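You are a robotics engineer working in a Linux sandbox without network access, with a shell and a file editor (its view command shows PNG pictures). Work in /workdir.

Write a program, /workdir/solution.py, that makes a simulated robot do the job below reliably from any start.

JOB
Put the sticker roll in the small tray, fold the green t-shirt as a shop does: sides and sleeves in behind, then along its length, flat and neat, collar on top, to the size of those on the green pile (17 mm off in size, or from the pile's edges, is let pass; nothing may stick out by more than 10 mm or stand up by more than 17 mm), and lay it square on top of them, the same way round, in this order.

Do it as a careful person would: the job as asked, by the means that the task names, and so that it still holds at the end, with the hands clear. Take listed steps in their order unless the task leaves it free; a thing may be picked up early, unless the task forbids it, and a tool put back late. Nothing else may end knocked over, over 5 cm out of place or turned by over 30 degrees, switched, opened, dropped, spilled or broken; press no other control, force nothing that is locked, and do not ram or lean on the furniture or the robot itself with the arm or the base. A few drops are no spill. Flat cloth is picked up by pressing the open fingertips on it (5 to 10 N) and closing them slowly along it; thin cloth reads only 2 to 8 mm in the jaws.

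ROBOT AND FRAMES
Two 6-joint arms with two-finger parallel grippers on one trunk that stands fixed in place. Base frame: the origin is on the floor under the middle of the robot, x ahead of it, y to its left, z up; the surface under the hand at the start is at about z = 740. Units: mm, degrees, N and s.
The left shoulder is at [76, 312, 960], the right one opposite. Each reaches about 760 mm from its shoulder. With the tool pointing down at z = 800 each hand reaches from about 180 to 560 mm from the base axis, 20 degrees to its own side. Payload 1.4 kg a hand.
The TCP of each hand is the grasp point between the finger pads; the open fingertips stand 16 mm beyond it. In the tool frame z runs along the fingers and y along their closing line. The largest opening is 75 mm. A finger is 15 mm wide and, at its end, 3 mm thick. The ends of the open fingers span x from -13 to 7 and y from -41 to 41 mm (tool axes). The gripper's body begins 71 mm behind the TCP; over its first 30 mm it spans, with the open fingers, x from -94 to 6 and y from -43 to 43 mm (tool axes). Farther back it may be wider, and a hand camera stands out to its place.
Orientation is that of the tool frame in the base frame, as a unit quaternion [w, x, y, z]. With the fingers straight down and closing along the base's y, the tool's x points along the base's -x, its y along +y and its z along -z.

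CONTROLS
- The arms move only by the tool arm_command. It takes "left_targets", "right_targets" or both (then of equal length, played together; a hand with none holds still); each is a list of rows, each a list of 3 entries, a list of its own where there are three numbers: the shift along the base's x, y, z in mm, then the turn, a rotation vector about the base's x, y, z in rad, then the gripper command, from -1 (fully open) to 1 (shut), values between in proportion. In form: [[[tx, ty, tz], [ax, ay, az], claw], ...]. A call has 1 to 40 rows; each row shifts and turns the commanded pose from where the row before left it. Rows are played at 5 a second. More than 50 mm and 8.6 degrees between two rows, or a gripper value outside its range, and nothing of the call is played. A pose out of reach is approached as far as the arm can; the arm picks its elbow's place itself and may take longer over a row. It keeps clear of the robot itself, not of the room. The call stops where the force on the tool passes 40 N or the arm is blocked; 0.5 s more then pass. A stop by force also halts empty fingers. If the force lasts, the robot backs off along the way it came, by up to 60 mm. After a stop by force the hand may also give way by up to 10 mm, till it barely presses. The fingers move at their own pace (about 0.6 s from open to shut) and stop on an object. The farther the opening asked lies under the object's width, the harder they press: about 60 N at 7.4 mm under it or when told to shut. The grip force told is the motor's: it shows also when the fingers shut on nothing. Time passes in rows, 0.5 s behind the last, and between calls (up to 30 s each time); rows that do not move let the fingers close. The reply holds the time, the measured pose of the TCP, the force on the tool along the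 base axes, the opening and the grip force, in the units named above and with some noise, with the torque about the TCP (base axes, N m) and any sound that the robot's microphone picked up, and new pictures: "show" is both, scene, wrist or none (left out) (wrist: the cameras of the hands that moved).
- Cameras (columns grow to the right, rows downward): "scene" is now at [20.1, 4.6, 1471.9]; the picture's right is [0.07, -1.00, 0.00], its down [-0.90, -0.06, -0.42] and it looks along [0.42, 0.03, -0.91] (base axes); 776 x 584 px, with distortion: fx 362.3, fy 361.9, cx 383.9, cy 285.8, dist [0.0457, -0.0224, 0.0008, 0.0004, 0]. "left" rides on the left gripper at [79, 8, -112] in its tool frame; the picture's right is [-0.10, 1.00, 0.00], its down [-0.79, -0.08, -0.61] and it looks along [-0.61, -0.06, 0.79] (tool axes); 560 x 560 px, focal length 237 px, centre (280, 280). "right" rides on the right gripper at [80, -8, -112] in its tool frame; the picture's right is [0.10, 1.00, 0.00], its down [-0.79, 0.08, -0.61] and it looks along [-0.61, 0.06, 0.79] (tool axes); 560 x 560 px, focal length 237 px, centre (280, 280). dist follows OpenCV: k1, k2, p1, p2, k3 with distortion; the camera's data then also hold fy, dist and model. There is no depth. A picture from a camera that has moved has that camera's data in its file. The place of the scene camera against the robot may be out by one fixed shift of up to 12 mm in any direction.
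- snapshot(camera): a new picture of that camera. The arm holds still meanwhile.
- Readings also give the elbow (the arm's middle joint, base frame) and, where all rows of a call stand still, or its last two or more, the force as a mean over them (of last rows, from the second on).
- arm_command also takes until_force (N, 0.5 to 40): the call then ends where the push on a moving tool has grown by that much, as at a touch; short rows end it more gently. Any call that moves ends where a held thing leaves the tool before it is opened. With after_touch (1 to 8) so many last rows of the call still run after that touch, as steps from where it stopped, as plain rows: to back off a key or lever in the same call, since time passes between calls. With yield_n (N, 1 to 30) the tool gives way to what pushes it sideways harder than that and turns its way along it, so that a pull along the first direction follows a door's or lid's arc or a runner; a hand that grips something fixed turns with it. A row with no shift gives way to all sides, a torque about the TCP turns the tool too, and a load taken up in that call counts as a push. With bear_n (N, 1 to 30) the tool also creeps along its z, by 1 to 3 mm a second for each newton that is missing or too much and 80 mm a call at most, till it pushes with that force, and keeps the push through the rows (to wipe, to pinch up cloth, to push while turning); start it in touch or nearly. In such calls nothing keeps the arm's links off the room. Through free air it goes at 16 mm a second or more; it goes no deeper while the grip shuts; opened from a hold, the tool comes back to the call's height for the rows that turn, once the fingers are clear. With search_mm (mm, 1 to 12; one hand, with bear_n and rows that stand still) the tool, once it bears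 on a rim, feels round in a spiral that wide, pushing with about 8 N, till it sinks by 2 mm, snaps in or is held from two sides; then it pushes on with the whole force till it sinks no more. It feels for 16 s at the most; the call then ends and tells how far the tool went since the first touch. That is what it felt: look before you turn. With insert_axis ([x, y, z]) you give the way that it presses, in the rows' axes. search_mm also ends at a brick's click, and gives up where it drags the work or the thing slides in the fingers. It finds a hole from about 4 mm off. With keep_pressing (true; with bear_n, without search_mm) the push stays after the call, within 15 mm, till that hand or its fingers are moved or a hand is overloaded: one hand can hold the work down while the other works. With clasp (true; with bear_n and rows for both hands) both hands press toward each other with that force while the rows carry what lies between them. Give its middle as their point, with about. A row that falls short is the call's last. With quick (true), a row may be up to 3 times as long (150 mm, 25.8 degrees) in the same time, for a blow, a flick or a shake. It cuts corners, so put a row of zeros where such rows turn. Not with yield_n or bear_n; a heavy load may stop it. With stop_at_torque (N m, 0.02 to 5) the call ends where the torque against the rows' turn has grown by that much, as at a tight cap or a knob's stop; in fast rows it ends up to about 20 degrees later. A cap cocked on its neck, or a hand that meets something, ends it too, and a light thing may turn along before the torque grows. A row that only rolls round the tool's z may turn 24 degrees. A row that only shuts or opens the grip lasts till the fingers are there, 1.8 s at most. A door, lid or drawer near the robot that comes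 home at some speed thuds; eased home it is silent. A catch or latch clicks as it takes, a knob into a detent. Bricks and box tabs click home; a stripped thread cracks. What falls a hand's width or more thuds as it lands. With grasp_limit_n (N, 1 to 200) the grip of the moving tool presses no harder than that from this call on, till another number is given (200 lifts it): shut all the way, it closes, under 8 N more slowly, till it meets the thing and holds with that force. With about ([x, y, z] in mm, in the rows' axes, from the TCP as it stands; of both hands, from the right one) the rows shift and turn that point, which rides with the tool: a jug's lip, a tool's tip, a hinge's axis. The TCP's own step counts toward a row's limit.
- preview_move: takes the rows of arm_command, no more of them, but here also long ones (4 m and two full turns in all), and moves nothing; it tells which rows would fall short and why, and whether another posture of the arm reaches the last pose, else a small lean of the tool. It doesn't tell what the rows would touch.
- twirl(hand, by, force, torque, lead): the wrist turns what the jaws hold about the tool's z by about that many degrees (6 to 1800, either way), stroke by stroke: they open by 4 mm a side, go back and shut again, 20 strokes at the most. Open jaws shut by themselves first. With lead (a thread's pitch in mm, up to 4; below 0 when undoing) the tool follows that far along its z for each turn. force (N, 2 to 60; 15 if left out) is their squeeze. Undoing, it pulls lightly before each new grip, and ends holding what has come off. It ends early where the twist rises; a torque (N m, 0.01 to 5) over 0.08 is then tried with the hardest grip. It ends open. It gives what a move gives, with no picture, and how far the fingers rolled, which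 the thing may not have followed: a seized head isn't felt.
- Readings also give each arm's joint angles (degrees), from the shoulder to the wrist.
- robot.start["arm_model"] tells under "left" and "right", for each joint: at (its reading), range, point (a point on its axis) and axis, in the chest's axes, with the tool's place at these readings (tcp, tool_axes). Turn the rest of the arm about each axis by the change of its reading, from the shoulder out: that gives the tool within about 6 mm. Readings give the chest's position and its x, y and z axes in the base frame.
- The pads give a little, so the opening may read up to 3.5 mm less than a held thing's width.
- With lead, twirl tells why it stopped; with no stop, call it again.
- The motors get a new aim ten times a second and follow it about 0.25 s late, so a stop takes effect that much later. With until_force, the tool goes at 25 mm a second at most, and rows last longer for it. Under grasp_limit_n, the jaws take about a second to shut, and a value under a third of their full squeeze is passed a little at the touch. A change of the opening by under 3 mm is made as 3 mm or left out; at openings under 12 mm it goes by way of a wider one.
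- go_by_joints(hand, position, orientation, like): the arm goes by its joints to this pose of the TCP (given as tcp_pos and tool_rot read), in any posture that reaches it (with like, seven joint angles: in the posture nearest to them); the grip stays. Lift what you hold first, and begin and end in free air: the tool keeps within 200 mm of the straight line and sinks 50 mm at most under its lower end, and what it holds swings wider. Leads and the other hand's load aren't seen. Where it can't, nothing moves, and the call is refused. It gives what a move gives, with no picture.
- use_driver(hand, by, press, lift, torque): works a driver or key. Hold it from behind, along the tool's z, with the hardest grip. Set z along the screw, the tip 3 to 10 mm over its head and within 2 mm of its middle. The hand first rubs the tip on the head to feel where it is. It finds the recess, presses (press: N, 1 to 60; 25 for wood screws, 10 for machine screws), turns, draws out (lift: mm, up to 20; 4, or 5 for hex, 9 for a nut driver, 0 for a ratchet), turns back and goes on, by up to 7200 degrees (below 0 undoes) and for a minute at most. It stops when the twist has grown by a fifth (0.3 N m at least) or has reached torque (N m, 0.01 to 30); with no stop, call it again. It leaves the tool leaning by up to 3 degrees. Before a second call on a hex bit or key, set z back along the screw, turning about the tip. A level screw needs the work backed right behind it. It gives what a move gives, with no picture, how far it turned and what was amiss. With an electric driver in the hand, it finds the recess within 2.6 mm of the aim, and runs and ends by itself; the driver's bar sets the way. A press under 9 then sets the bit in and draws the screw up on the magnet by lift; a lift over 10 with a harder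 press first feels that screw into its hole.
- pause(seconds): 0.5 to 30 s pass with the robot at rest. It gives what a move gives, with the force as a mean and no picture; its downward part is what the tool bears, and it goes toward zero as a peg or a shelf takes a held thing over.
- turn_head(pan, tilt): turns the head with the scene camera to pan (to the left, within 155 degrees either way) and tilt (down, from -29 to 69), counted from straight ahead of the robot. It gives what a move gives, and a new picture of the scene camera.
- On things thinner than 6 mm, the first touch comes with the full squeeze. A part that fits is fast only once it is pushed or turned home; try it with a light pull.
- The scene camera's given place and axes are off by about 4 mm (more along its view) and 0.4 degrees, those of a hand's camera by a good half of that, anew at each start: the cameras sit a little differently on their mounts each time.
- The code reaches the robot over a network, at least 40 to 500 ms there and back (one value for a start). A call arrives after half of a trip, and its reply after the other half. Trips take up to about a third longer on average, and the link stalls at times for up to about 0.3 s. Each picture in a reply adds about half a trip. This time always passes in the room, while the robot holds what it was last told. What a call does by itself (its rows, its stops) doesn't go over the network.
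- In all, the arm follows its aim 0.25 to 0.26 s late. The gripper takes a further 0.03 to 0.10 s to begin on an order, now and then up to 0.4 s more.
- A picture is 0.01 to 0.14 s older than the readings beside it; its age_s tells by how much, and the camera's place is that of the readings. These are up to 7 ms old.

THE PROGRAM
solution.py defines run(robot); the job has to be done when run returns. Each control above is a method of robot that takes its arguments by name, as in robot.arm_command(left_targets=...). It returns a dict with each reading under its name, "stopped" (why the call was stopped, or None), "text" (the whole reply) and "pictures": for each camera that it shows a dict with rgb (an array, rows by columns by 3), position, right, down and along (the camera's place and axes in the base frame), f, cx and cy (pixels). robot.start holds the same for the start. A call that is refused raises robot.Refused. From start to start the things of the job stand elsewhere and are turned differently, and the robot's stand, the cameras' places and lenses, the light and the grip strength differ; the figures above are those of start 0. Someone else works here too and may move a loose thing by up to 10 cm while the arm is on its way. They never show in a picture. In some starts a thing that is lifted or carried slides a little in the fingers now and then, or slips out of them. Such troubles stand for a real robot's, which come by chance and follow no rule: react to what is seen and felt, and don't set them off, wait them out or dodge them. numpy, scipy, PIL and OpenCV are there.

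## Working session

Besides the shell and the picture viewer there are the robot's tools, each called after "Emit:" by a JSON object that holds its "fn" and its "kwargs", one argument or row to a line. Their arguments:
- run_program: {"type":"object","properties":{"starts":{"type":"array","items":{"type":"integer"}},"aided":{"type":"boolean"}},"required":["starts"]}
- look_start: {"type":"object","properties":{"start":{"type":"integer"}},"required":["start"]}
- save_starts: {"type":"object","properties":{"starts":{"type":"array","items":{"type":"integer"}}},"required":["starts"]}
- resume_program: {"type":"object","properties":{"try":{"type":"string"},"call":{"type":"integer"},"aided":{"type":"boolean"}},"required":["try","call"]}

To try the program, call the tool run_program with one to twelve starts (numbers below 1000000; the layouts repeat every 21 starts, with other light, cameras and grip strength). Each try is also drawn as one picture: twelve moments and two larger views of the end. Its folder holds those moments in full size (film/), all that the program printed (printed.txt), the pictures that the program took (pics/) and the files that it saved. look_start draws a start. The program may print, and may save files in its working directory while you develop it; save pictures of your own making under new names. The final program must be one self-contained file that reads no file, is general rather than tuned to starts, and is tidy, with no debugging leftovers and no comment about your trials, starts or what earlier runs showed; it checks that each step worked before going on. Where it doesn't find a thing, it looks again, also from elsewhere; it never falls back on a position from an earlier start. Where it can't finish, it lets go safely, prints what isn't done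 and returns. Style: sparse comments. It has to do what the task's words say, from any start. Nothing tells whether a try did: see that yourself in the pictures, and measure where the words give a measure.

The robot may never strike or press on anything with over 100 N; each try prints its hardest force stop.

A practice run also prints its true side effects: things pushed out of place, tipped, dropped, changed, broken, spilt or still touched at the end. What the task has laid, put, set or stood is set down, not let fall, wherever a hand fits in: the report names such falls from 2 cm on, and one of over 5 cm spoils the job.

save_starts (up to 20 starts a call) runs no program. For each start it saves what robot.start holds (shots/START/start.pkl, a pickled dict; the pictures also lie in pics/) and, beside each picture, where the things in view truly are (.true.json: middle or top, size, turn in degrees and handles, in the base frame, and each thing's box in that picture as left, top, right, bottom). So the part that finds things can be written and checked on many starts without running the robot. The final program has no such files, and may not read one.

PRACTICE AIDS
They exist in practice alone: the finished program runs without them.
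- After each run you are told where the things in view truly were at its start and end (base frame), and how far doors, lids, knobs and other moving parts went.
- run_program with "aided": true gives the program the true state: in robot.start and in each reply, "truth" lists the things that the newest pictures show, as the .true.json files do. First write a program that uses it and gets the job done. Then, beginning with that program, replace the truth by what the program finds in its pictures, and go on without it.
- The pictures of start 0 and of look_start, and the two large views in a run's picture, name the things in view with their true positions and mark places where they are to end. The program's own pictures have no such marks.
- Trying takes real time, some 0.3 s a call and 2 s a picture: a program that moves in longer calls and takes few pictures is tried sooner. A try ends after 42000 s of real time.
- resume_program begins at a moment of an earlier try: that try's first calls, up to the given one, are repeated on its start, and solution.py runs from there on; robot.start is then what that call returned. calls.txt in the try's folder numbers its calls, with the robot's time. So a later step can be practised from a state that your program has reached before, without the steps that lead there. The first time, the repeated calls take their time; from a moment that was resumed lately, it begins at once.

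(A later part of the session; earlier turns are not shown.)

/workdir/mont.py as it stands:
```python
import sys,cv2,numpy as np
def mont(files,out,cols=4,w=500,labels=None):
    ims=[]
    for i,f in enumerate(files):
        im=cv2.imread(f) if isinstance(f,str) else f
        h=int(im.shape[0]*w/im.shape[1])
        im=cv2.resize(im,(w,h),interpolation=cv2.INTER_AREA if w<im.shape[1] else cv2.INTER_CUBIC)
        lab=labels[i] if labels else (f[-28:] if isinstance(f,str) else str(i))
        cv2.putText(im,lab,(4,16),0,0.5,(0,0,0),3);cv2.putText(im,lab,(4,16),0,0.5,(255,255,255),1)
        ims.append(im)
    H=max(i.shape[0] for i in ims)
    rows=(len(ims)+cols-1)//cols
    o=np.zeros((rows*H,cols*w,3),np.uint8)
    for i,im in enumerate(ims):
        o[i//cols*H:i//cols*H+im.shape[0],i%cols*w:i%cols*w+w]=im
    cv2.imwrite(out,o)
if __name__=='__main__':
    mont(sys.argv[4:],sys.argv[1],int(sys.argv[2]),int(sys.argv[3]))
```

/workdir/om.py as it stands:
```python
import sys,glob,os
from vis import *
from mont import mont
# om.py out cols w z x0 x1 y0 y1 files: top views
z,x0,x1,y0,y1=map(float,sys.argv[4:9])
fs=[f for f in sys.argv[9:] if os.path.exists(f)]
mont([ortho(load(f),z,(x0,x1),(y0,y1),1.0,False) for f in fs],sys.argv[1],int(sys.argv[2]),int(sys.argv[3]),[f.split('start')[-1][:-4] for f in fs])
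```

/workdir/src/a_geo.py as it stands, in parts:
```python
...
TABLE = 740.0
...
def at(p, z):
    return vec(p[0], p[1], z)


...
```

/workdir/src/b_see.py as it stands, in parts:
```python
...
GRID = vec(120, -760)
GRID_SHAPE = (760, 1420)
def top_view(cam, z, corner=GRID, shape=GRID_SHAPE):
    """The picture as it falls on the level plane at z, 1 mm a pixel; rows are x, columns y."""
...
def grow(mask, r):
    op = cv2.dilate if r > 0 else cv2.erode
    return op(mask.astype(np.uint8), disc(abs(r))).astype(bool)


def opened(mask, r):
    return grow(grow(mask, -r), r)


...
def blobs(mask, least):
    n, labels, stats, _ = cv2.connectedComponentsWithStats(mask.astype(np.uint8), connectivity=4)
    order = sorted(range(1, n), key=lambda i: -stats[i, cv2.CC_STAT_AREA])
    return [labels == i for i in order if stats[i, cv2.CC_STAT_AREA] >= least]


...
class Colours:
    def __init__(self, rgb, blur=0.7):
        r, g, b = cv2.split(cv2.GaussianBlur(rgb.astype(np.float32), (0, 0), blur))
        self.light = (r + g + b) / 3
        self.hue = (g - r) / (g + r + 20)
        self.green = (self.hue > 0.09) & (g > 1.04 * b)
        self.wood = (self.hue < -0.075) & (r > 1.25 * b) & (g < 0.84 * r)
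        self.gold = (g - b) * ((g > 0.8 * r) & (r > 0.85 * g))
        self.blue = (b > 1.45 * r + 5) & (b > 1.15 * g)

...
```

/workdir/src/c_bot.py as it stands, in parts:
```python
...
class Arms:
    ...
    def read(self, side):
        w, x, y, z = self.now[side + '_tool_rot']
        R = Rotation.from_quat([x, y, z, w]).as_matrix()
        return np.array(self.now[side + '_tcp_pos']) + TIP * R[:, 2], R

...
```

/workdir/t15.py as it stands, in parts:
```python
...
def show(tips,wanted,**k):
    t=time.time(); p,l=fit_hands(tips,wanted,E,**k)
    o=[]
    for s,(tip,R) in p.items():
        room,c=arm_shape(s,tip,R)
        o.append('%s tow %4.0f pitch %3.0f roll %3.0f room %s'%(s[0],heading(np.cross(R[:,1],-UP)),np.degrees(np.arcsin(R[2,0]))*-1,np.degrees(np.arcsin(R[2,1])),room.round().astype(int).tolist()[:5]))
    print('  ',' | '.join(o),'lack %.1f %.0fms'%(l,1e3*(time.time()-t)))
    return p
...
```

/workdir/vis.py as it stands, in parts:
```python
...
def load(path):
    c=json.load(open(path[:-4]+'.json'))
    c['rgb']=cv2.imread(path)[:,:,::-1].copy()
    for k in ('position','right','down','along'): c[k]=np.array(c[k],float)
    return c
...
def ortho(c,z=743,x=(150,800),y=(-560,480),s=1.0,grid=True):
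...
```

View /workdir/start0/pics/000_scene.png

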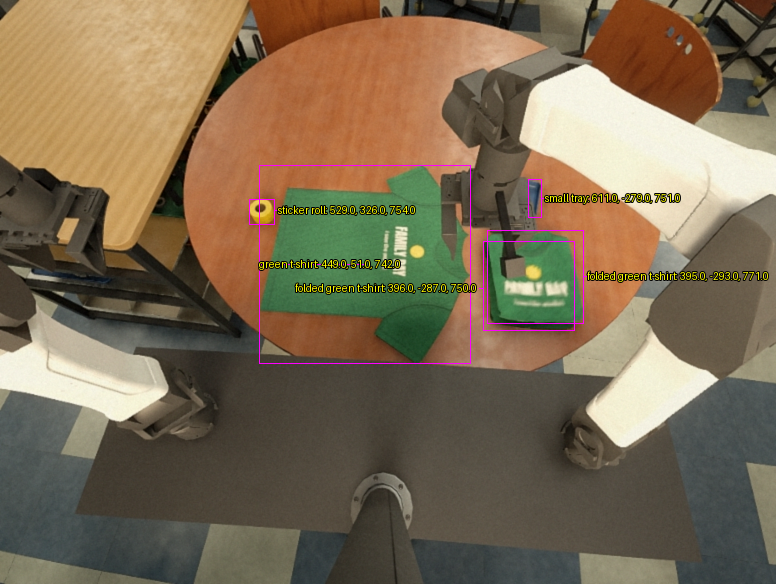

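```bash
cd /workdir && cat vis.py | head -40; ls shots | wc -l; ls shots/0 shots/0/pics; python3 - <<'E'
import pickle
L=pickle.load(open('layouts.pkl','rb'))
for k in (L if isinstance(L,dict) else range(len(L))): print(k,L[k])
E
cat shots/0/pics/*scene.true.json | head -c 1800
```

```text
import numpy as np, cv2, json, sys
def load(path):
    c=json.load(open(path[:-4]+'.json'))
    c['rgb']=cv2.imread(path)[:,:,::-1].copy()
    for k in ('position','right','down','along'): c[k]=np.array(c[k],float)
    return c
def project(c,P):
    d=np.asarray(P,float)-c['position']
    z=d@c['along']; x=d@c['right']/z; y=d@c['down']/z
    if c.get('dist') is not None:
        k1,k2,p1,p2,k3=c['dist']; r=x*x+y*y; s=1+r*(k1+r*(k2+r*k3))
        x,y=x*s+2*p1*x*y+p2*(r+2*x*x),y*s+p1*(r+2*y*y)+2*p2*x*y
    return np.stack([c['f']*x+c['cx'],c.get('fy',c['f'])*y+c['cy']],-1)
def ortho(c,z=743,x=(150,800),y=(-560,480),s=1.0,grid=True):
    xs=np.arange(x[1],x[0],-1/s); ys=np.arange(y[1],y[0],-1/s)
    X,Y=np.meshgrid(xs,ys,indexing='ij')
    uv=project(c,np.stack([X,Y,np.full_like(X,z)],-1)).astype(np.float32)
    im=cv2.remap(c['rgb'],uv[...,0],uv[...,1],cv2.INTER_CUBIC)[:,:,::-1].copy()
    if grid:
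        for gx in range(-1000,1000,50):
            for gy in range(-1000,1000,50):
                p=(int((y[1]-gy)*s),int((x[1]-gx)*s))
                cv2.drawMarker(im,p,(255,255,255) if gx%100==0 and gy%100==0 else (0,0,0),cv2.MARKER_CROSS,5,1)
        for gx in range(-1000,1000,100): cv2.putText(im,str(gx),(2,int((x[1]-gx)*s)),0,0.4,(0,255,255),1)
        for gy in range(-1000,1000,100): cv2.putText(im,str(gy),(int((y[1]-gy)*s),im.shape[0]-3),0,0.4,(0,255,255),1)
    return im
20
shots/0:
pics
start.pkl

shots/0/pics:
000_left.json
000_left.png
000_left.true.json
000_right.json
000_right.png
000_right.true.json
000_scene.json
000_scene.png
000_scene.true.json
0 {'pile': array([ 395., -293.,    0.]), 'h': 2.0, 'shirt': [449.0, 51.0, 742.0], 'hs': -90.0660089333687, 'roll': [529.0, 326.0, 754.0], 'tray': [611.0, -279.0, 751.0], 'tyaw': 167.0}
1 {'pile': array([ 424., -375.,    0.]), 'h': 7.0, 'shirt': [427.0, -12.0, 742.0], 'hs': -85.90968684466571, 'roll': [339.0, 261.0, 754.0], 'tray': [627.0, -376.0, 751.0], 'tyaw': -180.0}
2 {'pile': array([ 423., -343.,    0.]), 'h': 5.0, 'shirt': [405.0, 5.0, 742.0], 'hs': -79.19412296329784, 'roll': [323.0, 312.0, 754.0], 'tray': None, 'tyaw': None}
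3 {'pile': array([ 406., -259.,    0.]), 'h': 4.0, 'shirt': [415.0, 85.0, 742.0], 'hs': -83.18605926596565, 'roll': [402.0, 421.0, 754.0], 'tray': [621.0, -303.0, 751.0], 'tyaw': 170.0}
4 {'pile': array([ 386., -316.,    0.]), 'h': 13.0, 'shirt': [439.0, 47.0, 742.0], 'hs': -90.98776039963981, 'roll': [425.0, 365.0, 754.0], 'tray': [601.0, -327.0, 751.0], 'tyaw': 173.0}
5 {'pile': array([ 443., -347.,    0.]), 'h': 5.0, 'shirt': [435.0, 8.0, 742.0], 'hs': -81.86989764584403, 'roll': [315.0, 269.0, 754.0], 'tray': [649.0, -321.0, 751.0], 'tyaw': -179.0}
6 {'pile': array([ 451., -349.,    0.]), 'h': 6.0, 'shirt': [444.0, 15.0, 742.0], 'hs': -83.7253223934477, 'roll': [437.0, 368.0, 754.0], 'tray': None, 'tyaw': None}
7 {'pile': array([ 423., -240.,    0.]), 'h': 20.0, 'shirt': [416.0, 119.0, 742.0], 'hs': -81.66480461532234, 'roll': [441.0, 458.0, 754.0], 'tray': [636.0, -193.0, 751.0], 'tyaw': -175.0}
8 {'pile': array([ 450., -291.,    0.]), 'h': -1.0, 'shirt': [455.0, 59.0, 742.0], 'hs': -85.64177205226773, 'roll': [394.0, 363.0, 754.0], 'tray': [657.0, -303.0, 751.0], 'tyaw': -180.0}
9 {'pile': array([ 437., -443.,    0.]), 'h': 9.0, 'shirt': [422.0, -74.0, 742.0], 'hs': -81.93512293179887, 'roll': [525.0, 240.0, 754.0], 'tray': [646.0, -423.0, 751.0], 'tyaw': -176.0}
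10 {'pile': array([ 428., -297.,    0.]), 'h': 6.0, 'shirt': [417.0, 49.0, 742.0], 'hs': -81.05823840968834, 'roll': [374.0, 333.0, 754.0], 'tray': [632.0, -282.0, 751.0], 'tyaw': -170.0}
11 {'pile': array([ 423., -410.,    0.]), 'h': -5.0, 'shirt': [438.0, -67.0, 742.0], 'hs': -85.77821091405804, 'roll': [457.0, 261.0, 754.0], 'tray': None, 'tyaw': None}
12 {'pile': array([ 448., -333.,    0.]), 'h': 5.0, 'shirt': [437.0, 29.0, 742.0], 'hs': -82.60549294686986, 'roll': [368.0, 304.0, 754.0], 'tray': None, 'tyaw': None}
13 {'pile': array([ 437., -323.,    0.]), 'h': 4.0, 'shirt': [421.0, 31.0, 742.0], 'hs': -83.07094964030809, 'roll': [349.0, 299.0, 754.0], 'tray': [639.0, -322.0, 751.0], 'tyaw': -177.0}
14 {'pile': array([ 446., -491.,    0.]), 'h': -6.0, 'shirt': [487.0, -137.0, 742.0], 'hs': -91.78166750079467, 'roll': [501.0, 201.0, 754.0], 'tray': None, 'tyaw': None}
15 {'pile': array([ 394., -313.,    0.]), 'h': -6.0, 'shirt': [447.0, 44.0, 742.0], 'hs': -91.12071809753473, 'roll': [477.0, 339.0, 754.0], 'tray': None, 'tyaw': None}
16 {'pile': array([ 430., -314.,    0.]), 'h': 15.0, 'shirt': [419.0, 39.0, 742.0], 'hs': -81.32903558495805, 'roll': [454.0, 321.0, 754.0], 'tray': [642.0, -269.0, 751.0], 'tyaw': -175.0}
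17 {'pile': array([ 383., -299.,    0.]), 'h': -19.0, 'shirt': [438.0, 66.0, 742.0], 'hs': -92.17474411461005, 'roll': [498.0, 348.0, 754.0], 'tray': [597.0, -317.0, 751.0], 'tyaw': 174.0}
18 {'pile': array([ 433., -318.,    0.]), 'h': 11.0, 'shirt': [412.0, 42.0, 742.0], 'hs': -80.92795521132852, 'roll': [405.0, 351.0, 754.0], 'tray': None, 'tyaw': None}
19 {'pile': array([ 462., -289.,    0.]), 'h': 8.0, 'shirt': [427.0, 90.0, 742.0], 'hs': -80.92795521132852, 'roll': [358.0, 361.0, 754.0], 'tray': None, 'tyaw': None}
{"time_s": 0.0, "things": [{"name": "sticker roll", "centre": [529.0, 326.0, 754.0], "size": [52.0, 52.0, 28.0], "yaw": 89.0, "tilt": 0, "foot_top_z": [740.0, 768.0], "box": [249, 199, 274, 224]}, {"name": "green t-shirt", "centre": [449.0, 51.0, 742.0], "corners": [[196.0, -63.0, 743.0], [701.0, -63.0, 743.0], [615.0, 283.0, 742.0], [282.0, 283.0, 742.0]], "top_z": 748.0, "own_corners": [[615.0, 283.0, 742.0], [282.0, 283.0, 742.0], [196.0, -63.0, 743.0], [701.0, -63.0, 743.0]], "lies_open": 1.0, "neck": [448.0, -151.0, 742.0], "box": [259, 165, 470, 363]}, {"name": "folded green t-shirt", "centre": [395.0, -293.0, 771.0], "size": [189.0, 229.0, 21.0], "yaw": -88.0, "tilt": 0, "foot_top_z": [761.0, 782.0], "box": [487, 230, 583, 323]}, {"name": "folded green t-shirt", "centre": [396.0, -287.0, 750.0], "size": [189.0, 229.0, 21.0], "yaw": -91.0, "tilt": 0, "foot_top_z": [738.0, 762.0], "box": [483, 241, 574, 330]}, {"name": "small tray", "centre": [611.0, -279.0, 751.0], "size": [110.0, 110.0, 22.0], "yaw": 167.0, "tilt": 0, "foot_top_z": [740.0, 762.0], "box": [528, 179, 541, 217]}]}
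```

```bash
cd /workdir && python3 sum.py 022 | cut -c1-260; python3 om.py pics/m3.png 4 390 795 220 600 -460 -70 $(ls -d runs/022_* | sort -V | sed 's,$,/map3.png,')
```

```text
0 inset2 32 mid_taut 0 top_in 17 tent 28 tuft 62 
   a 4.2/3.8 w[253,254,256] sp-36 len442 own[121,-71,6,147] top765 b 3.4/3.4 w[174,173,175,173,177] sp2 len439 own[23,-35,54,-53] top763 
   c 5.3/6.5 d 6.5/6.8 LAY 10 -11 LAY 4 3 
   END top 815 [[-98,-91],[-111,87],[94,-96],[76,118]] own [[91,66],[92,-37],[47,40],[57,-23]] neck [104,2] centre [-7,4]  
   END top 811 [[-102,-91],[-112,87],[92,-98],[76,117]] own [[91,66],[92,-36],[47,40],[57,-23]] neck [102,1] centre [-8,4]  lack0 prev0 short0
1 inset2 41 mid_taut 0 top_in 22 tent 28 tuft 62 
   a 4.1/3.3 w[243,245,247] sp-40 len438 own[112,-68,-7,164] top776 b 3.3/3.7 w[177,172,171,171,180] sp0 len434 own[31,-30,47,-55] top764 
   c 6.7/4.4 d 6.7/6.7 LAY 3 -14 LAY 8 2 
   END top 813 [[-97,-88],[-111,88],[93,-101],[88,105]] own [[79,71],[99,-19],[52,38],[48,-32]] neck [102,-6] centre [-8,6]  lack0 prev0 short0
2 inset2 32 mid_taut 3 top_in 22 tent 28 tuft 62 
   a 3.8/3.5 w[254,254,257] sp-37 len446 own[123,-68,-4,183] top765 b 3.7/3.6 w[179,171,172,170,179] sp-2 len439 own[27,-26,56,-52] top764 
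   c 6.7/6.5 d 6.8/7.5 LAY 4 -3 
   END top 813 [[-96,-82],[-106,82],[90,-108],[95,93]] own [[89,57],[91,-8],[64,20],[55,-42]] neck [100,-14] centre [-3,1]  lack0 prev0 short0
3 inset2 41 mid_taut 3 top_in 17 tent 28 tuft 62 
   a 4.0/4.0 w[244,248,252] sp-38 len441 own[124,-64,-3,163] top764 b 4.0/3.7 w[173,170,169,168,174] sp0 len430 own[32,-27,52,-51] top764 
   c 7.1/5.3 d 7.8/6.8 lack0 prev0 short0
4 inset2 32 mid_taut 0 top_in 22 tent 40 tuft 72 
   a 3.9/3.9 w[248,246,249] sp-36 len440 own[119,-69,-36,142] top768 b 2.3/3.9 b 3.5 w[186,174,166,159,174] sp-2 len432 own[55,-35,9,-57] top773 
   c 6.6/7.0 d 7.0/7.8 LAY 12 -11 LAY 4 -11 LAY 6 -1 
   END top 817 [[-102,-78],[-101,92],[91,-103],[93,110]] own [[90,87],[84,-33],[60,9],[67,-10]] neck [108,-8] centre [-2,4]  
   END top 814 [[-108,-78],[-104,92],[86,-104],[92,110]] own [[90,87],[83,-33],[59,9],[66,-12]] neck [105,-10] centre [-4,4]  lack0 prev0 short0
5 inset2 41 mid_taut 0 top_in 22 tent 40 tuft 72 
   a 4.1/4.1 w[257,256,256] sp-37 len448 own[134,-62,12,184] top765 b 3.7/3.7 w[176,172,172,175,186] sp-1 len440 own[31,-21,60,-36] top762 
   c 6.7/7.0 d 6.7/6.7 LAY 15 -4 
   END top 816 [[-98,-90],[-102,82],[95,-105],[96,94]] own [[88,28],[93,-36],[53,39],[52,-39]] neck [102,-8] centre [-1,-1]  lack0 prev0 short0
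6 inset2 32 mid_taut 3 top_in 17 tent 40 tuft 72 
   a 4.1/4.0 w[245,248,250] sp-37 len447 own[124,-85,10,174] top762 b 4.1/4.0 w[175,174,174,174,181] sp-5 len440 own[34,-41,60,-44] top764 
   c 6.9/5.2 d 6.9/7.0 LAY 18 2 
   END top 814 [[-108,-83],[-108,90],[87,-114],[84,103]] own [[84,39],[93,-42],[58,32],[57,-25]] neck [102,-15] centre [-6,2]  lack0 prev0 short0
7 inset2 41 mid_taut 3 top_in 22 tent 40 tuft 72 
   a 4.2/3.9 w[245,249,254] sp-37 len444 own[126,-68,9,159] top763 b 3.1/3.7 w[176,176,179,175,179] sp1 len436 own[36,-27,60,-48] top767 
   c 4.8/6.8 d 6.6/7.5 LAY 16 -7 
   END top 814 [[-107,-78],[-96,94],[88,-109],[84,110]] own [[99,66],[91,-52],[57,33],[35,-45]] neck [110,-7] centre [-4,-1]  
   END top 811 [[-109,-76],[-97,94],[82,-113],[84,110]] own [[99,65],[86,-54],[57,33],[34,-46]] neck [105,-9] centre [-7,-1]  lack0 prev0 short0
8 inset2 32 mid_taut 0 top_in 22 tent 42 tuft 55 z2 9 
   a 4.2/3.8 w[253,251,255] sp-34 len448 own[125,-78,11,177] top764 b 2.4/3.1 b 3.5 w[198,186,180,175,174] sp1 len441 own[66,-36,63,-53] top761 
   c 5.2/6.6 d 6.6/6.3 LAY 10 7 
   END top 820 [[-109,-85],[-107,86],[86,-99],[77,113]] own [[66,114],[89,-30],[66,8],[36,-23]] neck [97,-1] centre [-10,3]  
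   END top 814 [[-106,-92],[-111,87],[84,-99],[75,112]] own [[65,109],[89,-31],[66,8],[36,-23]] neck [96,-2] centre [-12,2]  lack0 prev0 short0
9 inset2 41 mid_taut 0 top_in 17 tent 42 tuft 55 z2 9 
   a 3.9/3.9 w[251,250,254] sp-35 len437 own[118,-87,-21,143] top770 b 4.3/3.5 w[172,167,169,171,183] sp-3 len432 own[10,-28,38,-59] top762 
   c 7.8/5.9 d 7.8/7.0 LAY 17 -7 
   END top 817 [[-118,-70],[-105,95],[84,-113],[89,104]] own [[75,48],[63,-17],[57,17],[63,-25]] neck [102,-13] centre [-10,5]  lack0 prev0 short0
13 inset2 41 mid_taut 3 top_in 22 tent 42 tuft 55 z2 9 
   a 3.0/3.9 w[250,251,252] sp-39 len441 own[118,-92,-1,173] top762 b 3.7/3.7 w[188,184,182,180,189] sp-6 len430 own[33,-51,42,-39] top763 
   c 6.9/6.2 d 7.1/7.4 LAY 12 8 LAY 8 -6 
   END top 816 [[-102,-90],[-108,91],[84,-114],[86,112]] own [[86,46],[88,-65],[74,-1],[72,-8]] neck [108,-18] centre [-3,-2]  
   END top 811 [[-107,-91],[-108,91],[81,-116],[83,112]] own [[83,46],[86,-67],[73,-2],[70,-8]] neck [104,-21] centre [-5,-3]  lack0 prev0 short0
17 inset2 32 mid_taut 3 top_in 22 tent 42 tuft 55 z2 9 
   a 4.3/2.9 w[241,253,258] sp-35 len451 own[120,-66,-7,146] top770 b 3.3/3.6 w[181,182,180,178,180] sp7 len440 own[39,-35,49,-45] top764 
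   c 4.2/5.1 d 6.6/7.0 LAY 17 -5 
   END top 820 [[-88,-94],[-110,76],[93,-93],[82,114]] own [[90,67],[85,-72],[60,5],[62,-20]] neck [106,3] centre [-5,0]  lack0 prev0 short0
```

View /workdir/pics/m3.png

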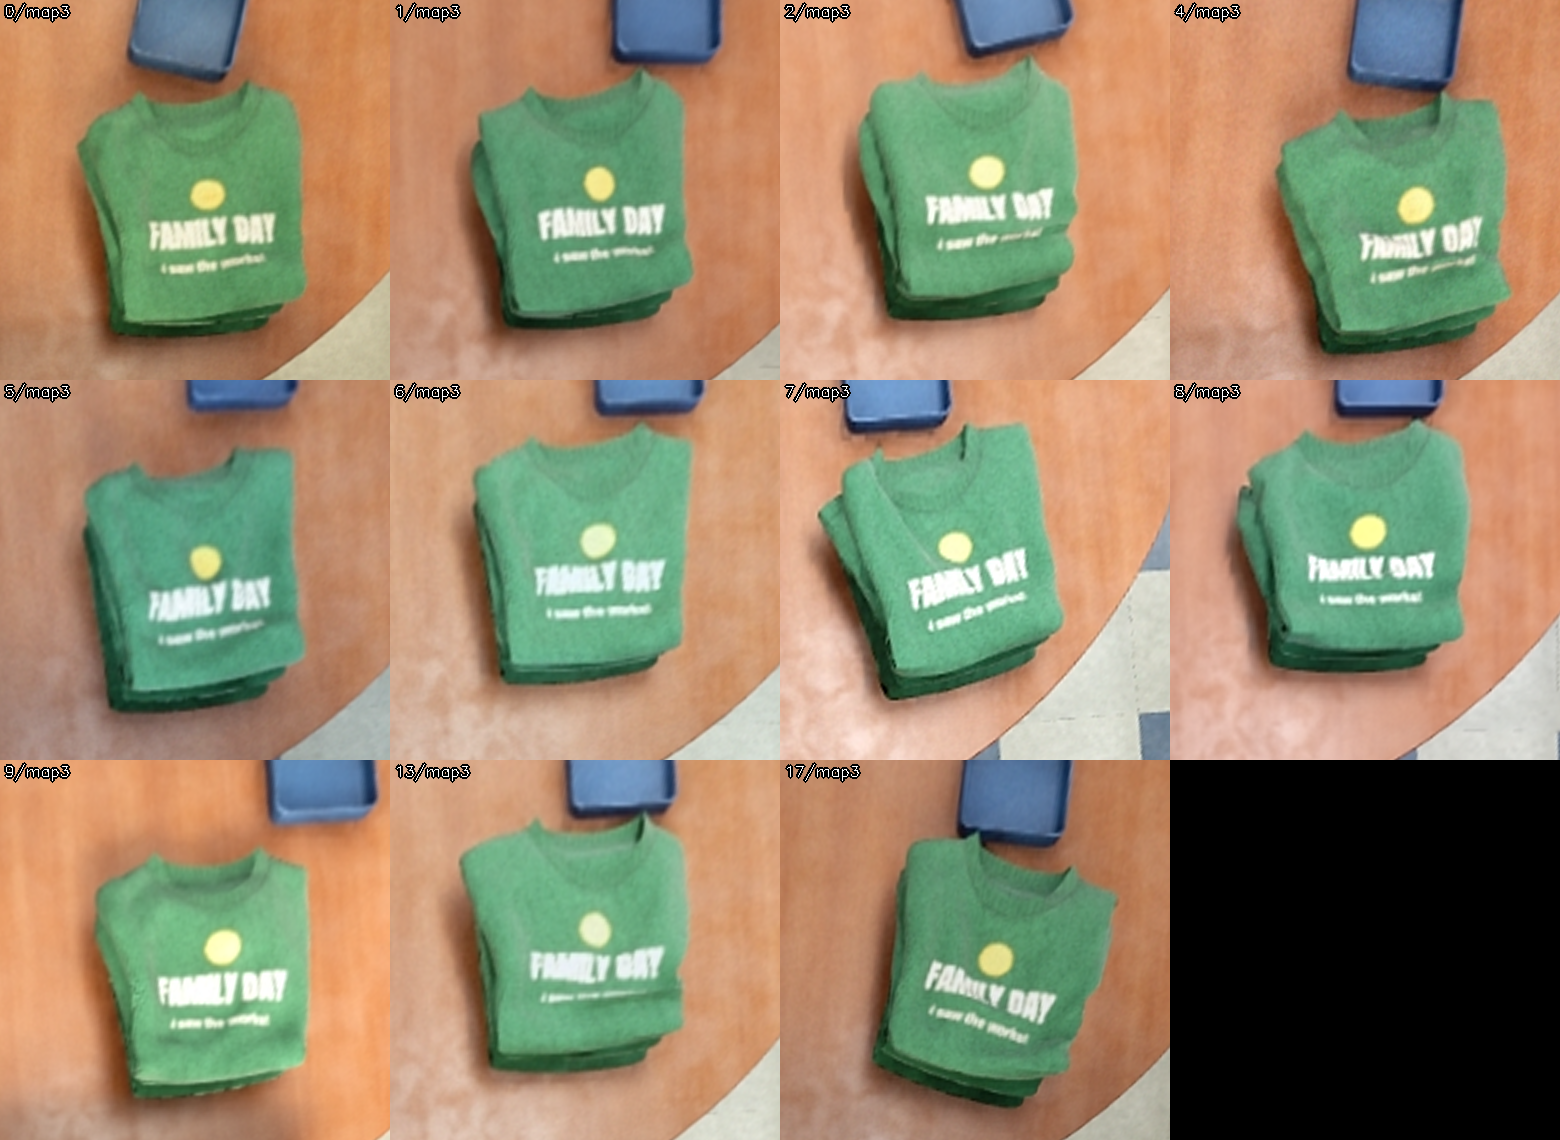

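```bash
cd /workdir && cp -r src src_v5 && cat > t26.py <<'E'
import glob,pickle,re
from vis import *
from mont import mont
L=pickle.load(open('layouts.pkl','rb'))
ims=[];lab=[]
for k in range(20):
    fs=sorted(glob.glob('runs/*_start%d/map0.png'%k))
    f=fs[-1] if fs else 'shots/%d/pics/000_scene.png'%k
    c=load(f); r=L[k]['roll']; t=L[k]['tray'] or L[k]['pile']+[210,0,0]
    ims.append(np.vstack([ortho(c,768,(r[0]-60,r[0]+60),(r[1]-90,r[1]+90),1,False),ortho(c,762,(t[0]-90,t[0]+90),(t[1]-90,t[1]+90),1,False)])); lab.append(str(k)+('' if fs else 's'))
mont(ims,'pics/a.png',7,200,lab)
E
python3 t26.py
```

```text
(no output)
```

View /workdir/pics/a.png

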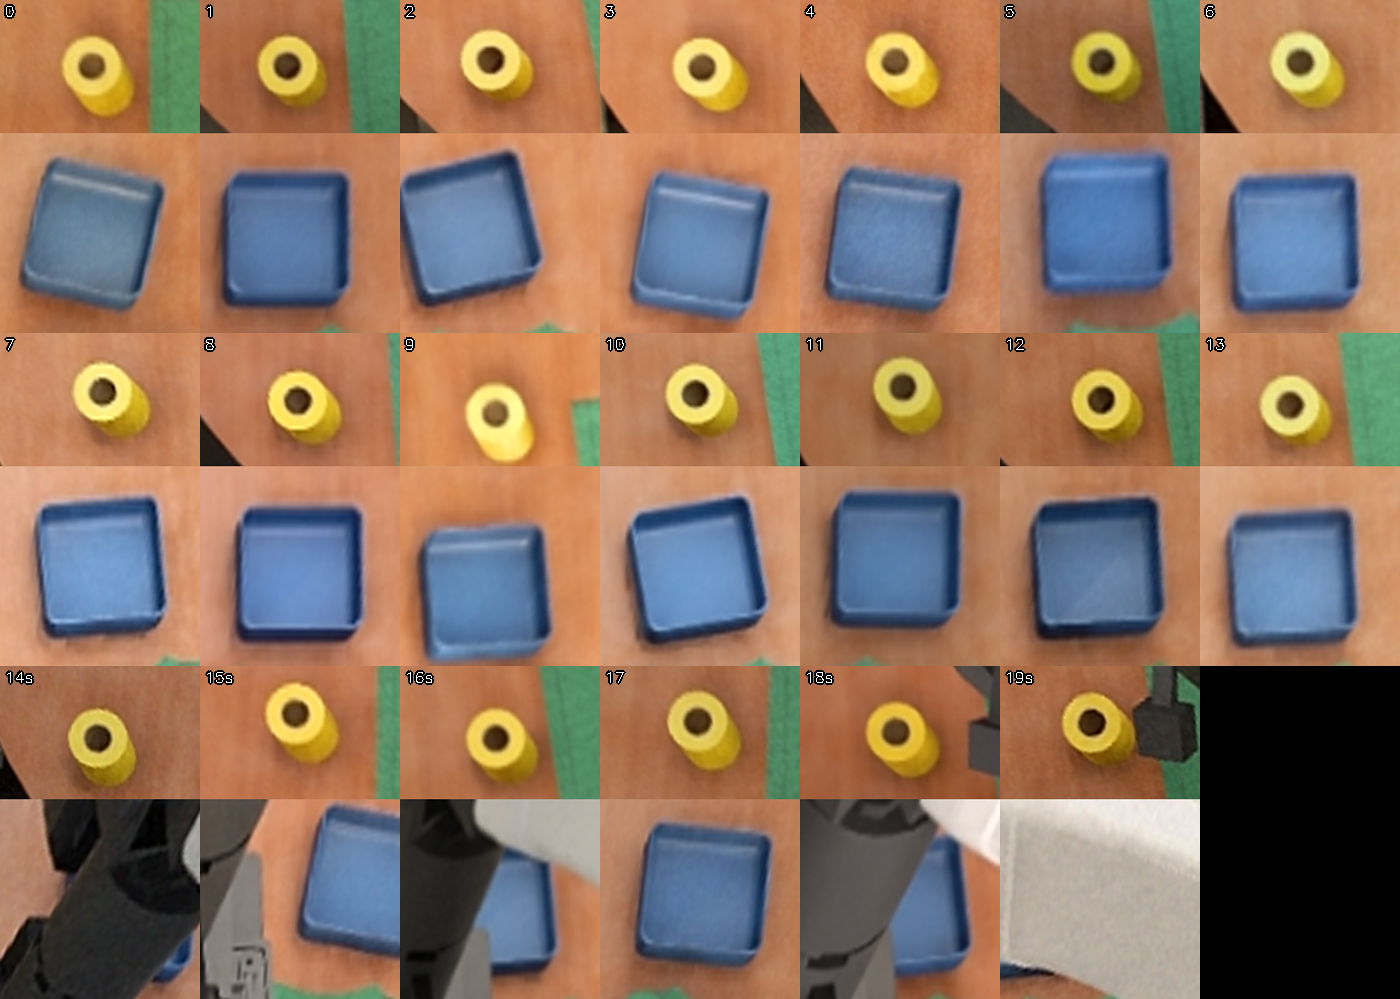

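```bash
cd /workdir && cat > src/c_roll.py <<'E'


# ---------------------------------------------------------------- the roll

ROLL_HEIGHT, TRAY_SIDE, TRAY_RIM, TRAY_FLOOR = 28.0, 110.0, TABLE + 22, TABLE + 4


def window(near, reach):
    return (GRID, GRID_SHAPE) if near is None else (near[:2] - reach, (2 * reach, 2 * reach))


def find_roll(cam, near=None):
    """Place of the roll, whose top is a yellow ring round a dark hole; None if it does not show."""
    corner, shape = window(near, 170)
    r, g, b = cv2.split(top_view(cam, TABLE + 1 + ROLL_HEIGHT, corner, shape).astype(np.float32))
    yellow = np.maximum(np.minimum(r, 2 * g - r) - b, 0)
    radius = np.hypot(*np.mgrid[-38:39, -38:39])
    bands = [np.float32((radius >= a) & (radius < b)) for a, b in ((0, 8), (15, 23), (31, 38))]
    hole, ring, around = (cv2.filter2D(yellow, -1, band / band.sum()) for band in bands)
    score = (ring - np.maximum(hole, around)) / (ring + 25)
    best = np.unravel_index(score.argmax(), shape)
    dbg('  roll score %.2f' % score[best], ring[best].round(), hole[best].round(), around[best].round())
    if score[best] < 0.35:
        return None
    dark = np.argwhere(yellow < (ring[best] + hole[best]) / 2)
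    return at(corner + dark[np.linalg.norm(dark - best, axis=1) < 18].mean(0), TABLE)


def find_tray(cam, near=None):
    """Middle of the tray's floor; None if the whole tray does not show."""
    corner, shape = window(near, 210)
    colours = Colours(top_view(cam, (TABLE + TRAY_RIM) / 2, corner, shape), 1.5)
    for part in blobs(opened(colours.blue, 3), 7000):
        middle, size, _ = cv2.minAreaRect(np.argwhere(part).astype(np.float32))
        on_table = colours.wood[grow(part, 16) & ~grow(part, 7)].mean()
        dbg('  tray', np.round(size), part.sum(), round(on_table, 2))
        if min(size) > TRAY_SIDE - 10 and max(size) < TRAY_SIDE + 55 and on_table > 0.4:
            return at(corner + middle, TRAY_FLOOR)
    return None
E
cat > t27.py <<'E'
import glob,pickle,re,sys,io
from vis import load
exec(open('src/a_geo.py').read()+open('src/b_see.py').read()+open('src/c_roll.py').read().split('def take_roll')[0])
out=[]
def dbg(*a): out.append(' '.join(map(str,a)))
L=pickle.load(open('layouts.pkl','rb'))
for k in range(20):
    fs=sorted(glob.glob('runs/*_start%d/map0.png'%k))[-1:]+['shots/%d/pics/000_scene.png'%k,'shots/%d/pics/000_left.png'%k,'shots/%d/pics/000_right.png'%k]
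    for f in fs:
        out.clear(); c=load(f); r=find_roll(c); t=find_tray(c)
        print(k,f[-9:-4],None if r is None else (r-L[k]['roll'])[:2].round(),None if t is None else (t-(L[k]['tray'] or 0))[:2].round(),*out)
E
python3 t27.py
```

```text
0 /map0 [0. 7.] None   roll score 0.55 80.0 10.0 22.0
0 scene [0. 8.] None   roll score 0.58 84.0 11.0 21.0
0 _left [-42.   7.] None   roll score 0.43 24.0 0.0 3.0
0 right [30. 48.] None   roll score 0.46 68.0 4.0 25.0
1 /map0 [ 1. 11.] [4. 7.]   roll score 0.71 84.0 3.0 6.0   tray [110. 116.] 12555 1.0
1 scene [ 1. 11.] None   roll score 0.72 90.0 1.0 7.0
1 _left [-3. -0.] [-34.  10.]   roll score 0.75 86.0 1.0 3.0   tray [120. 112.] 12613 1.0
1 right None None   roll score 0.30 23.0 8.0 8.0
2 /map0 [6. 8.] [ 648. -320.]   roll score 0.65 73.0 4.0 9.0   tray [114. 112.] 12084 0.98
2 scene [6. 9.] None   roll score 0.69 83.0 2.0 8.0   tray [115.  87.] 7469 0.48
2 _left [-25.  -7.] None   roll score 0.69 78.0 6.0 7.0
2 right [16. 43.] None   roll score 0.55 81.0 2.0 22.0
3 /map0 [-1. -2.] [-3. -5.]   roll score 0.55 74.0 13.0 19.0   tray [106. 115.] 11100 1.0
3 scene [-2. -2.] None   roll score 0.64 90.0 6.0 17.0   tray [103.  97.] 8888 0.44
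3 _left [-7. -6.] None   roll score 0.79 107.0 1.0 3.0
3 right None None   roll score 0.27 10.0 0.0 0.0
4 /map0 [4. 4.] [3. 1.]   roll score 0.57 82.0 14.0 21.0   tray [107. 114.] 11130 1.0
4 scene [3. 3.] [1. 1.]   roll score 0.64 88.0 7.0 16.0   tray [108. 116.] 11407 0.94
4 _left [-9. -9.] [ 51. -38.]   roll score 0.66 92.0 4.0 14.0   tray [139. 135.] 16840 0.8
4 right [-66. -44.] None   roll score 0.35 31.0 11.0 11.0
5 /map0 [ 4. -2.] [ 19. -10.]   roll score 0.74 107.0 6.0 10.0   tray [123. 114.] 13416 1.0
5 scene [ 6. -0.] [ 22. -10.]   roll score 0.73 93.0 7.0 7.0   tray [123. 114.] 12368 0.41
5 _left [-3. 17.] None   roll score 0.72 88.0 0.0 6.0   tray [ 75. 143.] 7257 0.63
5 right None None   roll score 0.30 20.0 6.0 6.0
6 /map0 [ 4. -0.] [ 662. -349.]   roll score 0.56 86.0 10.0 24.0   tray [118. 110.] 12686 1.0
6 scene [4. 0.] None   roll score 0.65 95.0 4.0 18.0
6 _left [-25. -18.] [ 707. -363.]   roll score 0.72 94.0 6.0 8.0   tray [124. 144.] 13569 0.4
6 right [38. -1.] None   roll score 0.37 37.0 14.0 14.0
7 /map0 [ 7. -3.] [ 9. -4.]   roll score 0.60 88.0 9.0 20.0   tray [117. 109.] 12354 1.0
7 scene [ 5. -2.] None   roll score 0.61 89.0 8.0 20.0
7 _left [-11.  -2.] None   roll score 0.66 97.0 8.0 16.0   tray [ 91. 145.] 9585 0.27
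7 right None None   roll score 0.31 34.0 15.0 15.0
8 /map0 [-1.  2.] [ 3. -4.]   roll score 0.68 98.0 6.0 14.0   tray [116. 110.] 12539 1.0
8 scene [-7. -5.] None   roll score 0.51 30.0 2.0 2.0
8 _left [23. -2.] [  3. -35.]   roll score 0.66 90.0 0.0 14.0   tray [124. 131.] 15090 0.84
8 right [-18. -25.] None   roll score 0.54 30.0 0.0 1.0
9 /map0 [-13.   4.] [-17.   7.]   roll score 0.60 91.0 13.0 21.0   tray [109. 109.] 10407 0.81
9 scene [-13.   4.] None   roll score 0.60 91.0 13.0 21.0   tray [109.  93.] 8528 0.56
9 _left [-2. -4.] None   roll score 0.57 77.0 6.0 19.0
9 right [-33.  -4.] None   roll score 0.53 69.0 11.0 19.0
10 /map0 [5. 4.] [ 7. -1.]   roll score 0.66 87.0 8.0 14.0   tray [116. 113.] 12638 1.0
10 scene [4. 3.] None   roll score 0.71 100.0 5.0 11.0
10 _left [ -8. -11.] None   roll score 0.76 95.0 3.0 4.0   tray [ 89. 153.] 9390 0.35
10 right [-35. -45.] None   roll score 0.53 62.0 16.0 16.0
11 /map0 [11. -3.] [ 649. -412.]   roll score 0.62 87.0 11.0 17.0   tray [113. 118.] 12975 1.0
11 scene [10. -6.] None   roll score 0.55 49.0 8.0 8.0
11 _left [-14.   1.] [ 616. -376.]   roll score 0.63 79.0 14.0 14.0   tray [121. 109.] 11997 0.82
11 right [8. 9.] None   roll score 0.54 82.0 6.0 24.0
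12 /map0 [-0. -1.] [ 667. -336.]   roll score 0.68 92.0 3.0 12.0   tray [118. 113.] 12848 1.0
12 scene [ 1. -1.] [ 669. -336.]   roll score 0.70 96.0 2.0 11.0   tray [119. 112.] 11764 0.58
12 _left [ -8. -32.] None   roll score 0.71 84.0 6.0 6.0
12 right [-3. 67.] None   roll score 0.52 81.0 1.0 26.0
13 /map0 [-5.  9.] [-1.  2.]   roll score 0.66 80.0 9.0 11.0   tray [113. 109.] 11895 1.0
13 scene [-5.  9.] None   roll score 0.65 79.0 11.0 11.0
13 _left [  1. -12.] None   roll score 0.56 61.0 4.0 13.0
13 right None None   roll score 0.32 16.0 3.0 3.0
14 scene [-5.  2.] None   roll score 0.64 90.0 1.0 16.0
14 _left [-16.   8.] None   roll score 0.42 34.0 9.0 9.0
14 right [25. 26.] None   roll score 0.53 85.0 10.0 27.0
15 scene [17.  4.] [ 629. -383.]   roll score 0.61 85.0 4.0 18.0   tray [110. 119.] 11900 1.0
15 _left [ -76. -424.] None   roll score 0.48 25.0 1.0 1.0
15 right [  8. -14.] None   roll score 0.58 89.0 13.0 23.0
16 scene [-5.  4.] None   roll score 0.66 86.0 4.0 12.0
16 _left [ 4. 16.] [40.  2.]   roll score 0.46 25.0 2.0 2.0   tray [124. 140.] 13780 0.58
16 right [18.  5.] None   roll score 0.55 79.0 4.0 21.0
17 /map0 [10.  2.] [13. -8.]   roll score 0.58 84.0 4.0 21.0   tray [110. 117.] 12488 1.0
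17 scene [10.  2.] [12. -8.]   roll score 0.59 86.0 7.0 21.0   tray [110. 117.] 12242 0.89
17 _left [  0. -17.] None   roll score 0.43 49.0 14.0 17.0
17 right [-3. -6.] None   roll score 0.54 85.0 11.0 26.0
18 scene [0. 4.] None   roll score 0.66 89.0 3.0 14.0
18 _left [ -5. -11.] [ 703. -357.]   roll score 0.58 83.0 2.0 21.0   tray [145. 142.] 16142 0.72
18 right [34. -7.] None   roll score 0.56 103.0 10.0 31.0
19 scene [9. 7.] None   roll score 0.67 84.0 0.0 10.0
19 _left [-12.   7.] None   roll score 0.65 77.0 8.0 10.0
19 right [31. 47.] None   roll score 0.46 63.0 6.0 22.0
```

```bash
cd /workdir && python3 - <<'E'
import re
s=open('src/c_roll.py').read()
s=s.replace("np.maximum(np.minimum(r, 2 * g - r) - b, 0)","np.maximum(np.minimum(r, 1.4 * g - 0.4 * r) - b, 0)").replace("(ring + 25)","(ring + 50)").replace("< 0.35","< 0.27")
open('src/c_roll.py','w').write(s)
s=open('src/b_see.py').read()
s=s.replace("self.blue = (b > 1.45 * r + 5) & (b > 1.15 * g)","self.blue = (b > 1.08 * r + 2) & (b > 0.97 * g)")
open('src/b_see.py','w').write(s)
E
python3 t27.py | grep -v right | cut -c1-130
```

```text
0 /map0 [0. 7.] [7. 3.]   roll score 0.36 99.0 29.0 45.0   tray [110. 119.] 12694 1.0
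0 scene [0. 8.] None   roll score 0.41 106.0 26.0 42.0
0 _left [-43.   7.] None   roll score 0.30 38.0 9.0 11.0   tray [119. 123.] 10350 0.0
1 /map0 [ 1. 11.] [4. 7.]   roll score 0.52 105.0 12.0 24.0   tray [114. 120.] 13395 1.0
1 scene [ 1. 11.] None   roll score 0.56 111.0 8.0 21.0   tray [122. 242.] 21562 0.0   tray [ 69. 122.] 7695 0.61
1 _left [-3. -0.] [-34.  10.]   roll score 0.60 106.0 7.0 13.0   tray [125. 116.] 13586 1.0
2 /map0 [6. 8.] [ 647. -319.]   roll score 0.43 91.0 15.0 30.0   tray [120. 249.] 22232 0.0   tray [119. 117.] 13364 1.0
2 scene [5. 9.] None   roll score 0.51 105.0 10.0 26.0   tray [120.  96.] 8702 0.48
2 _left [-25.  -7.] None   roll score 0.42 81.0 26.0 25.0
3 /map0 [-1. -2.] [-2. -4.]   roll score 0.35 91.0 24.0 42.0   tray [185. 234.] 23595 0.27   tray [ 98. 285.] 19874 0.0   tray [12
3 scene [-2. -2.] [-5. -5.]   roll score 0.48 114.0 20.0 35.0   tray [ 93. 253.] 12632 0.0   tray [109. 117.] 10656 0.41
3 _left [-7. -7.] None   roll score 0.59 112.0 12.0 16.0   tray [ 69. 148.] 7143 0.59
4 /map0 [4. 4.] [ 109. -380.]   roll score 0.40 103.0 27.0 41.0   tray [119. 144.] 14020 0.43
4 scene [3. 3.] [2. 1.]   roll score 0.50 110.0 19.0 31.0   tray [112. 121.] 13060 0.92
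4 _left [-9. -9.] [ 52. -37.]   roll score 0.51 114.0 12.0 31.0   tray [146. 141.] 18780 0.88
5 /map0 [ 4. -1.] [ 19. -11.]   roll score 0.57 120.0 14.0 24.0   tray [ 168. 1283.] 86482 0.29   tray [178. 309.] 26155 0.24   tr
5 scene [ 6. -0.] None   roll score 0.56 108.0 9.0 20.0   tray [246. 549.] 81879 0.12   tray [432. 310.] 76859 0.31   tray [903. 1
5 _left [-3. 17.] None   roll score 0.59 109.0 4.0 15.0   tray [ 81. 148.] 8174 0.62
6 /map0 [ 4. -0.] [ 806. -706.]   roll score 0.33 90.0 22.0 44.0   tray [111. 252.] 19636 0.0   tray [150. 195.] 18573 0.19   tray
6 scene [4. 0.] None   roll score 0.46 107.0 13.0 35.0   tray [448. 283.] 57084 0.05   tray [127. 289.] 20387 0.0   tray [268. 139
6 _left [-25. -18.] [ 708. -362.]   roll score 0.52 106.0 23.0 25.0   tray [129. 152.] 18286 0.62
7 /map0 [ 7. -3.] [ 9. -4.]   roll score 0.41 99.0 22.0 38.0   tray [296. 443.] 67898 0.25   tray [105. 305.] 21668 0.0   tray [12
7 scene [ 5. -3.] None   roll score 0.41 100.0 22.0 38.0   tray [168. 258.] 33405 0.0   tray [231. 135.] 24620 0.21
7 _left [-11.  -2.] None   roll score 0.43 98.0 21.0 34.0   tray [127. 120.] 11231 0.36   tray [108. 118.] 9532 0.0
8 /map0 [-1.  2.] [ 136. -384.]   roll score 0.53 119.0 14.0 30.0   tray [243. 151.] 28724 0.28   tray [146. 153.] 20421 0.44
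8 scene [-6. -5.] None   roll score 0.37 39.0 6.0 6.0   tray [241. 142.] 21421 0.0   tray [126. 117.] 10928 0.19   tray [265.  78.
8 _left [23. -2.] [  4. -35.]   roll score 0.53 109.0 7.0 25.0   tray [253. 120.] 18954 0.13   tray [129. 138.] 16381 0.85
9 /map0 [-13.   4.] [-15.   7.]   roll score 0.37 98.0 32.0 43.0   tray [ 97. 215.] 13895 0.0   tray [119. 113.] 12871 1.0
9 scene [-13.   4.] None   roll score 0.38 98.0 31.0 42.0   tray [135. 202.] 15041 0.0   tray [118.  98.] 10701 0.65
9 _left [-2. -3.] None   roll score 0.35 83.0 25.0 37.0   tray [190. 109.] 12161 0.02
10 /map0 [5. 4.] [ 7. -1.]   roll score 0.46 102.0 16.0 32.0   tray [151. 243.] 29147 0.26   tray [121. 274.] 25876 0.0   tray [16
10 scene [4. 3.] None   roll score 0.55 118.0 7.0 25.0   tray [143. 150.] 12337 0.3
10 _left [ -8. -11.] None   roll score 0.57 110.0 7.0 19.0   tray [226.  78.] 11770 0.24   tray [113. 133.] 10981 0.38
11 /map0 [11. -3.] [ 649. -412.]   roll score 0.43 99.0 18.0 35.0   tray [116. 123.] 13827 1.0
11 scene [11. -5.] None   roll score 0.37 55.0 13.0 16.0   tray [ 73. 122.] 7392 0.5
11 _left [-14.   1.] [ 616. -376.]   roll score 0.47 99.0 17.0 29.0   tray [115. 127.] 13385 0.9
12 /map0 [-0. -1.] [ 667. -335.]   roll score 0.49 110.0 12.0 31.0   tray [113. 248.] 19639 0.0   tray [122. 116.] 13637 1.0
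12 scene [ 1. -1.] [ 669. -336.]   roll score 0.52 116.0 10.0 29.0   tray [124. 117.] 12927 0.56
12 _left [ -8. -32.] None   roll score 0.51 99.0 12.0 23.0
13 /map0 [-5.  9.] [ 163. -370.]   roll score 0.40 88.0 25.0 32.0   tray [105. 261.] 18704 0.0   tray [147. 144.] 18335 0.47
13 scene [-5.  8.] None   roll score 0.40 86.0 28.0 32.0   tray [148. 239.] 18911 0.0
13 _left [  0. -12.] None   roll score 0.33 61.0 23.0 25.0   tray [130. 145.] 13030 0.0
14 scene [-5.  2.] None   roll score 0.49 104.0 10.0 29.0   tray [416. 136.] 41428 0.0
14 _left [-31.  30.] None   roll score 0.28 36.0 12.0 12.0   tray [269. 288.] 33767 0.03   tray [221. 121.] 18064 0.18   tray [ 43
15 scene [17.  4.] [ 630. -383.]   roll score 0.46 105.0 20.0 35.0   tray [114. 124.] 13639 1.0
15 _left [ -76. -424.] None   roll score 0.33 26.0 1.0 1.0   tray [192. 161.] 20827 0.0   tray [244. 117.] 12678 0.35
16 scene [-5.  4.] None   roll score 0.49 108.0 14.0 31.0   tray [130. 310.] 22321 0.0   tray [142.  96.] 9174 0.12
16 _left [ 3. 17.] [40.  1.]   roll score 0.32 36.0 8.0 8.0   tray [162. 153.] 15504 0.0   tray [129. 147.] 15042 0.65
17 /map0 [10.  2.] [ 110. -390.]   roll score 0.42 100.0 18.0 37.0   tray [388.  76.] 19401 0.09   tray [195. 143.] 17413 0.22   t
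17 scene [10.  2.] [13. -7.]   roll score 0.43 102.0 20.0 36.0   tray [354.  59.] 14150 0.1   tray [114. 123.] 13515 0.83
17 _left [  1. -17.] None   roll score 0.31 59.0 26.0 26.0   tray [120. 155.] 13704 0.0   tray [185. 152.] 10074 0.26
18 scene [0. 4.] None   roll score 0.52 116.0 17.0 30.0
18 _left [ -5. -12.] [ 703. -357.]   roll score 0.43 98.0 16.0 34.0   tray [143. 156.] 17822 0.77
19 scene [9. 7.] None   roll score 0.51 107.0 9.0 26.0   tray [207. 124.] 18642 0.14
19 _left [-12.   7.] None   roll score 0.45 93.0 22.0 28.0   tray [ 80. 125.] 7056 0.44
```

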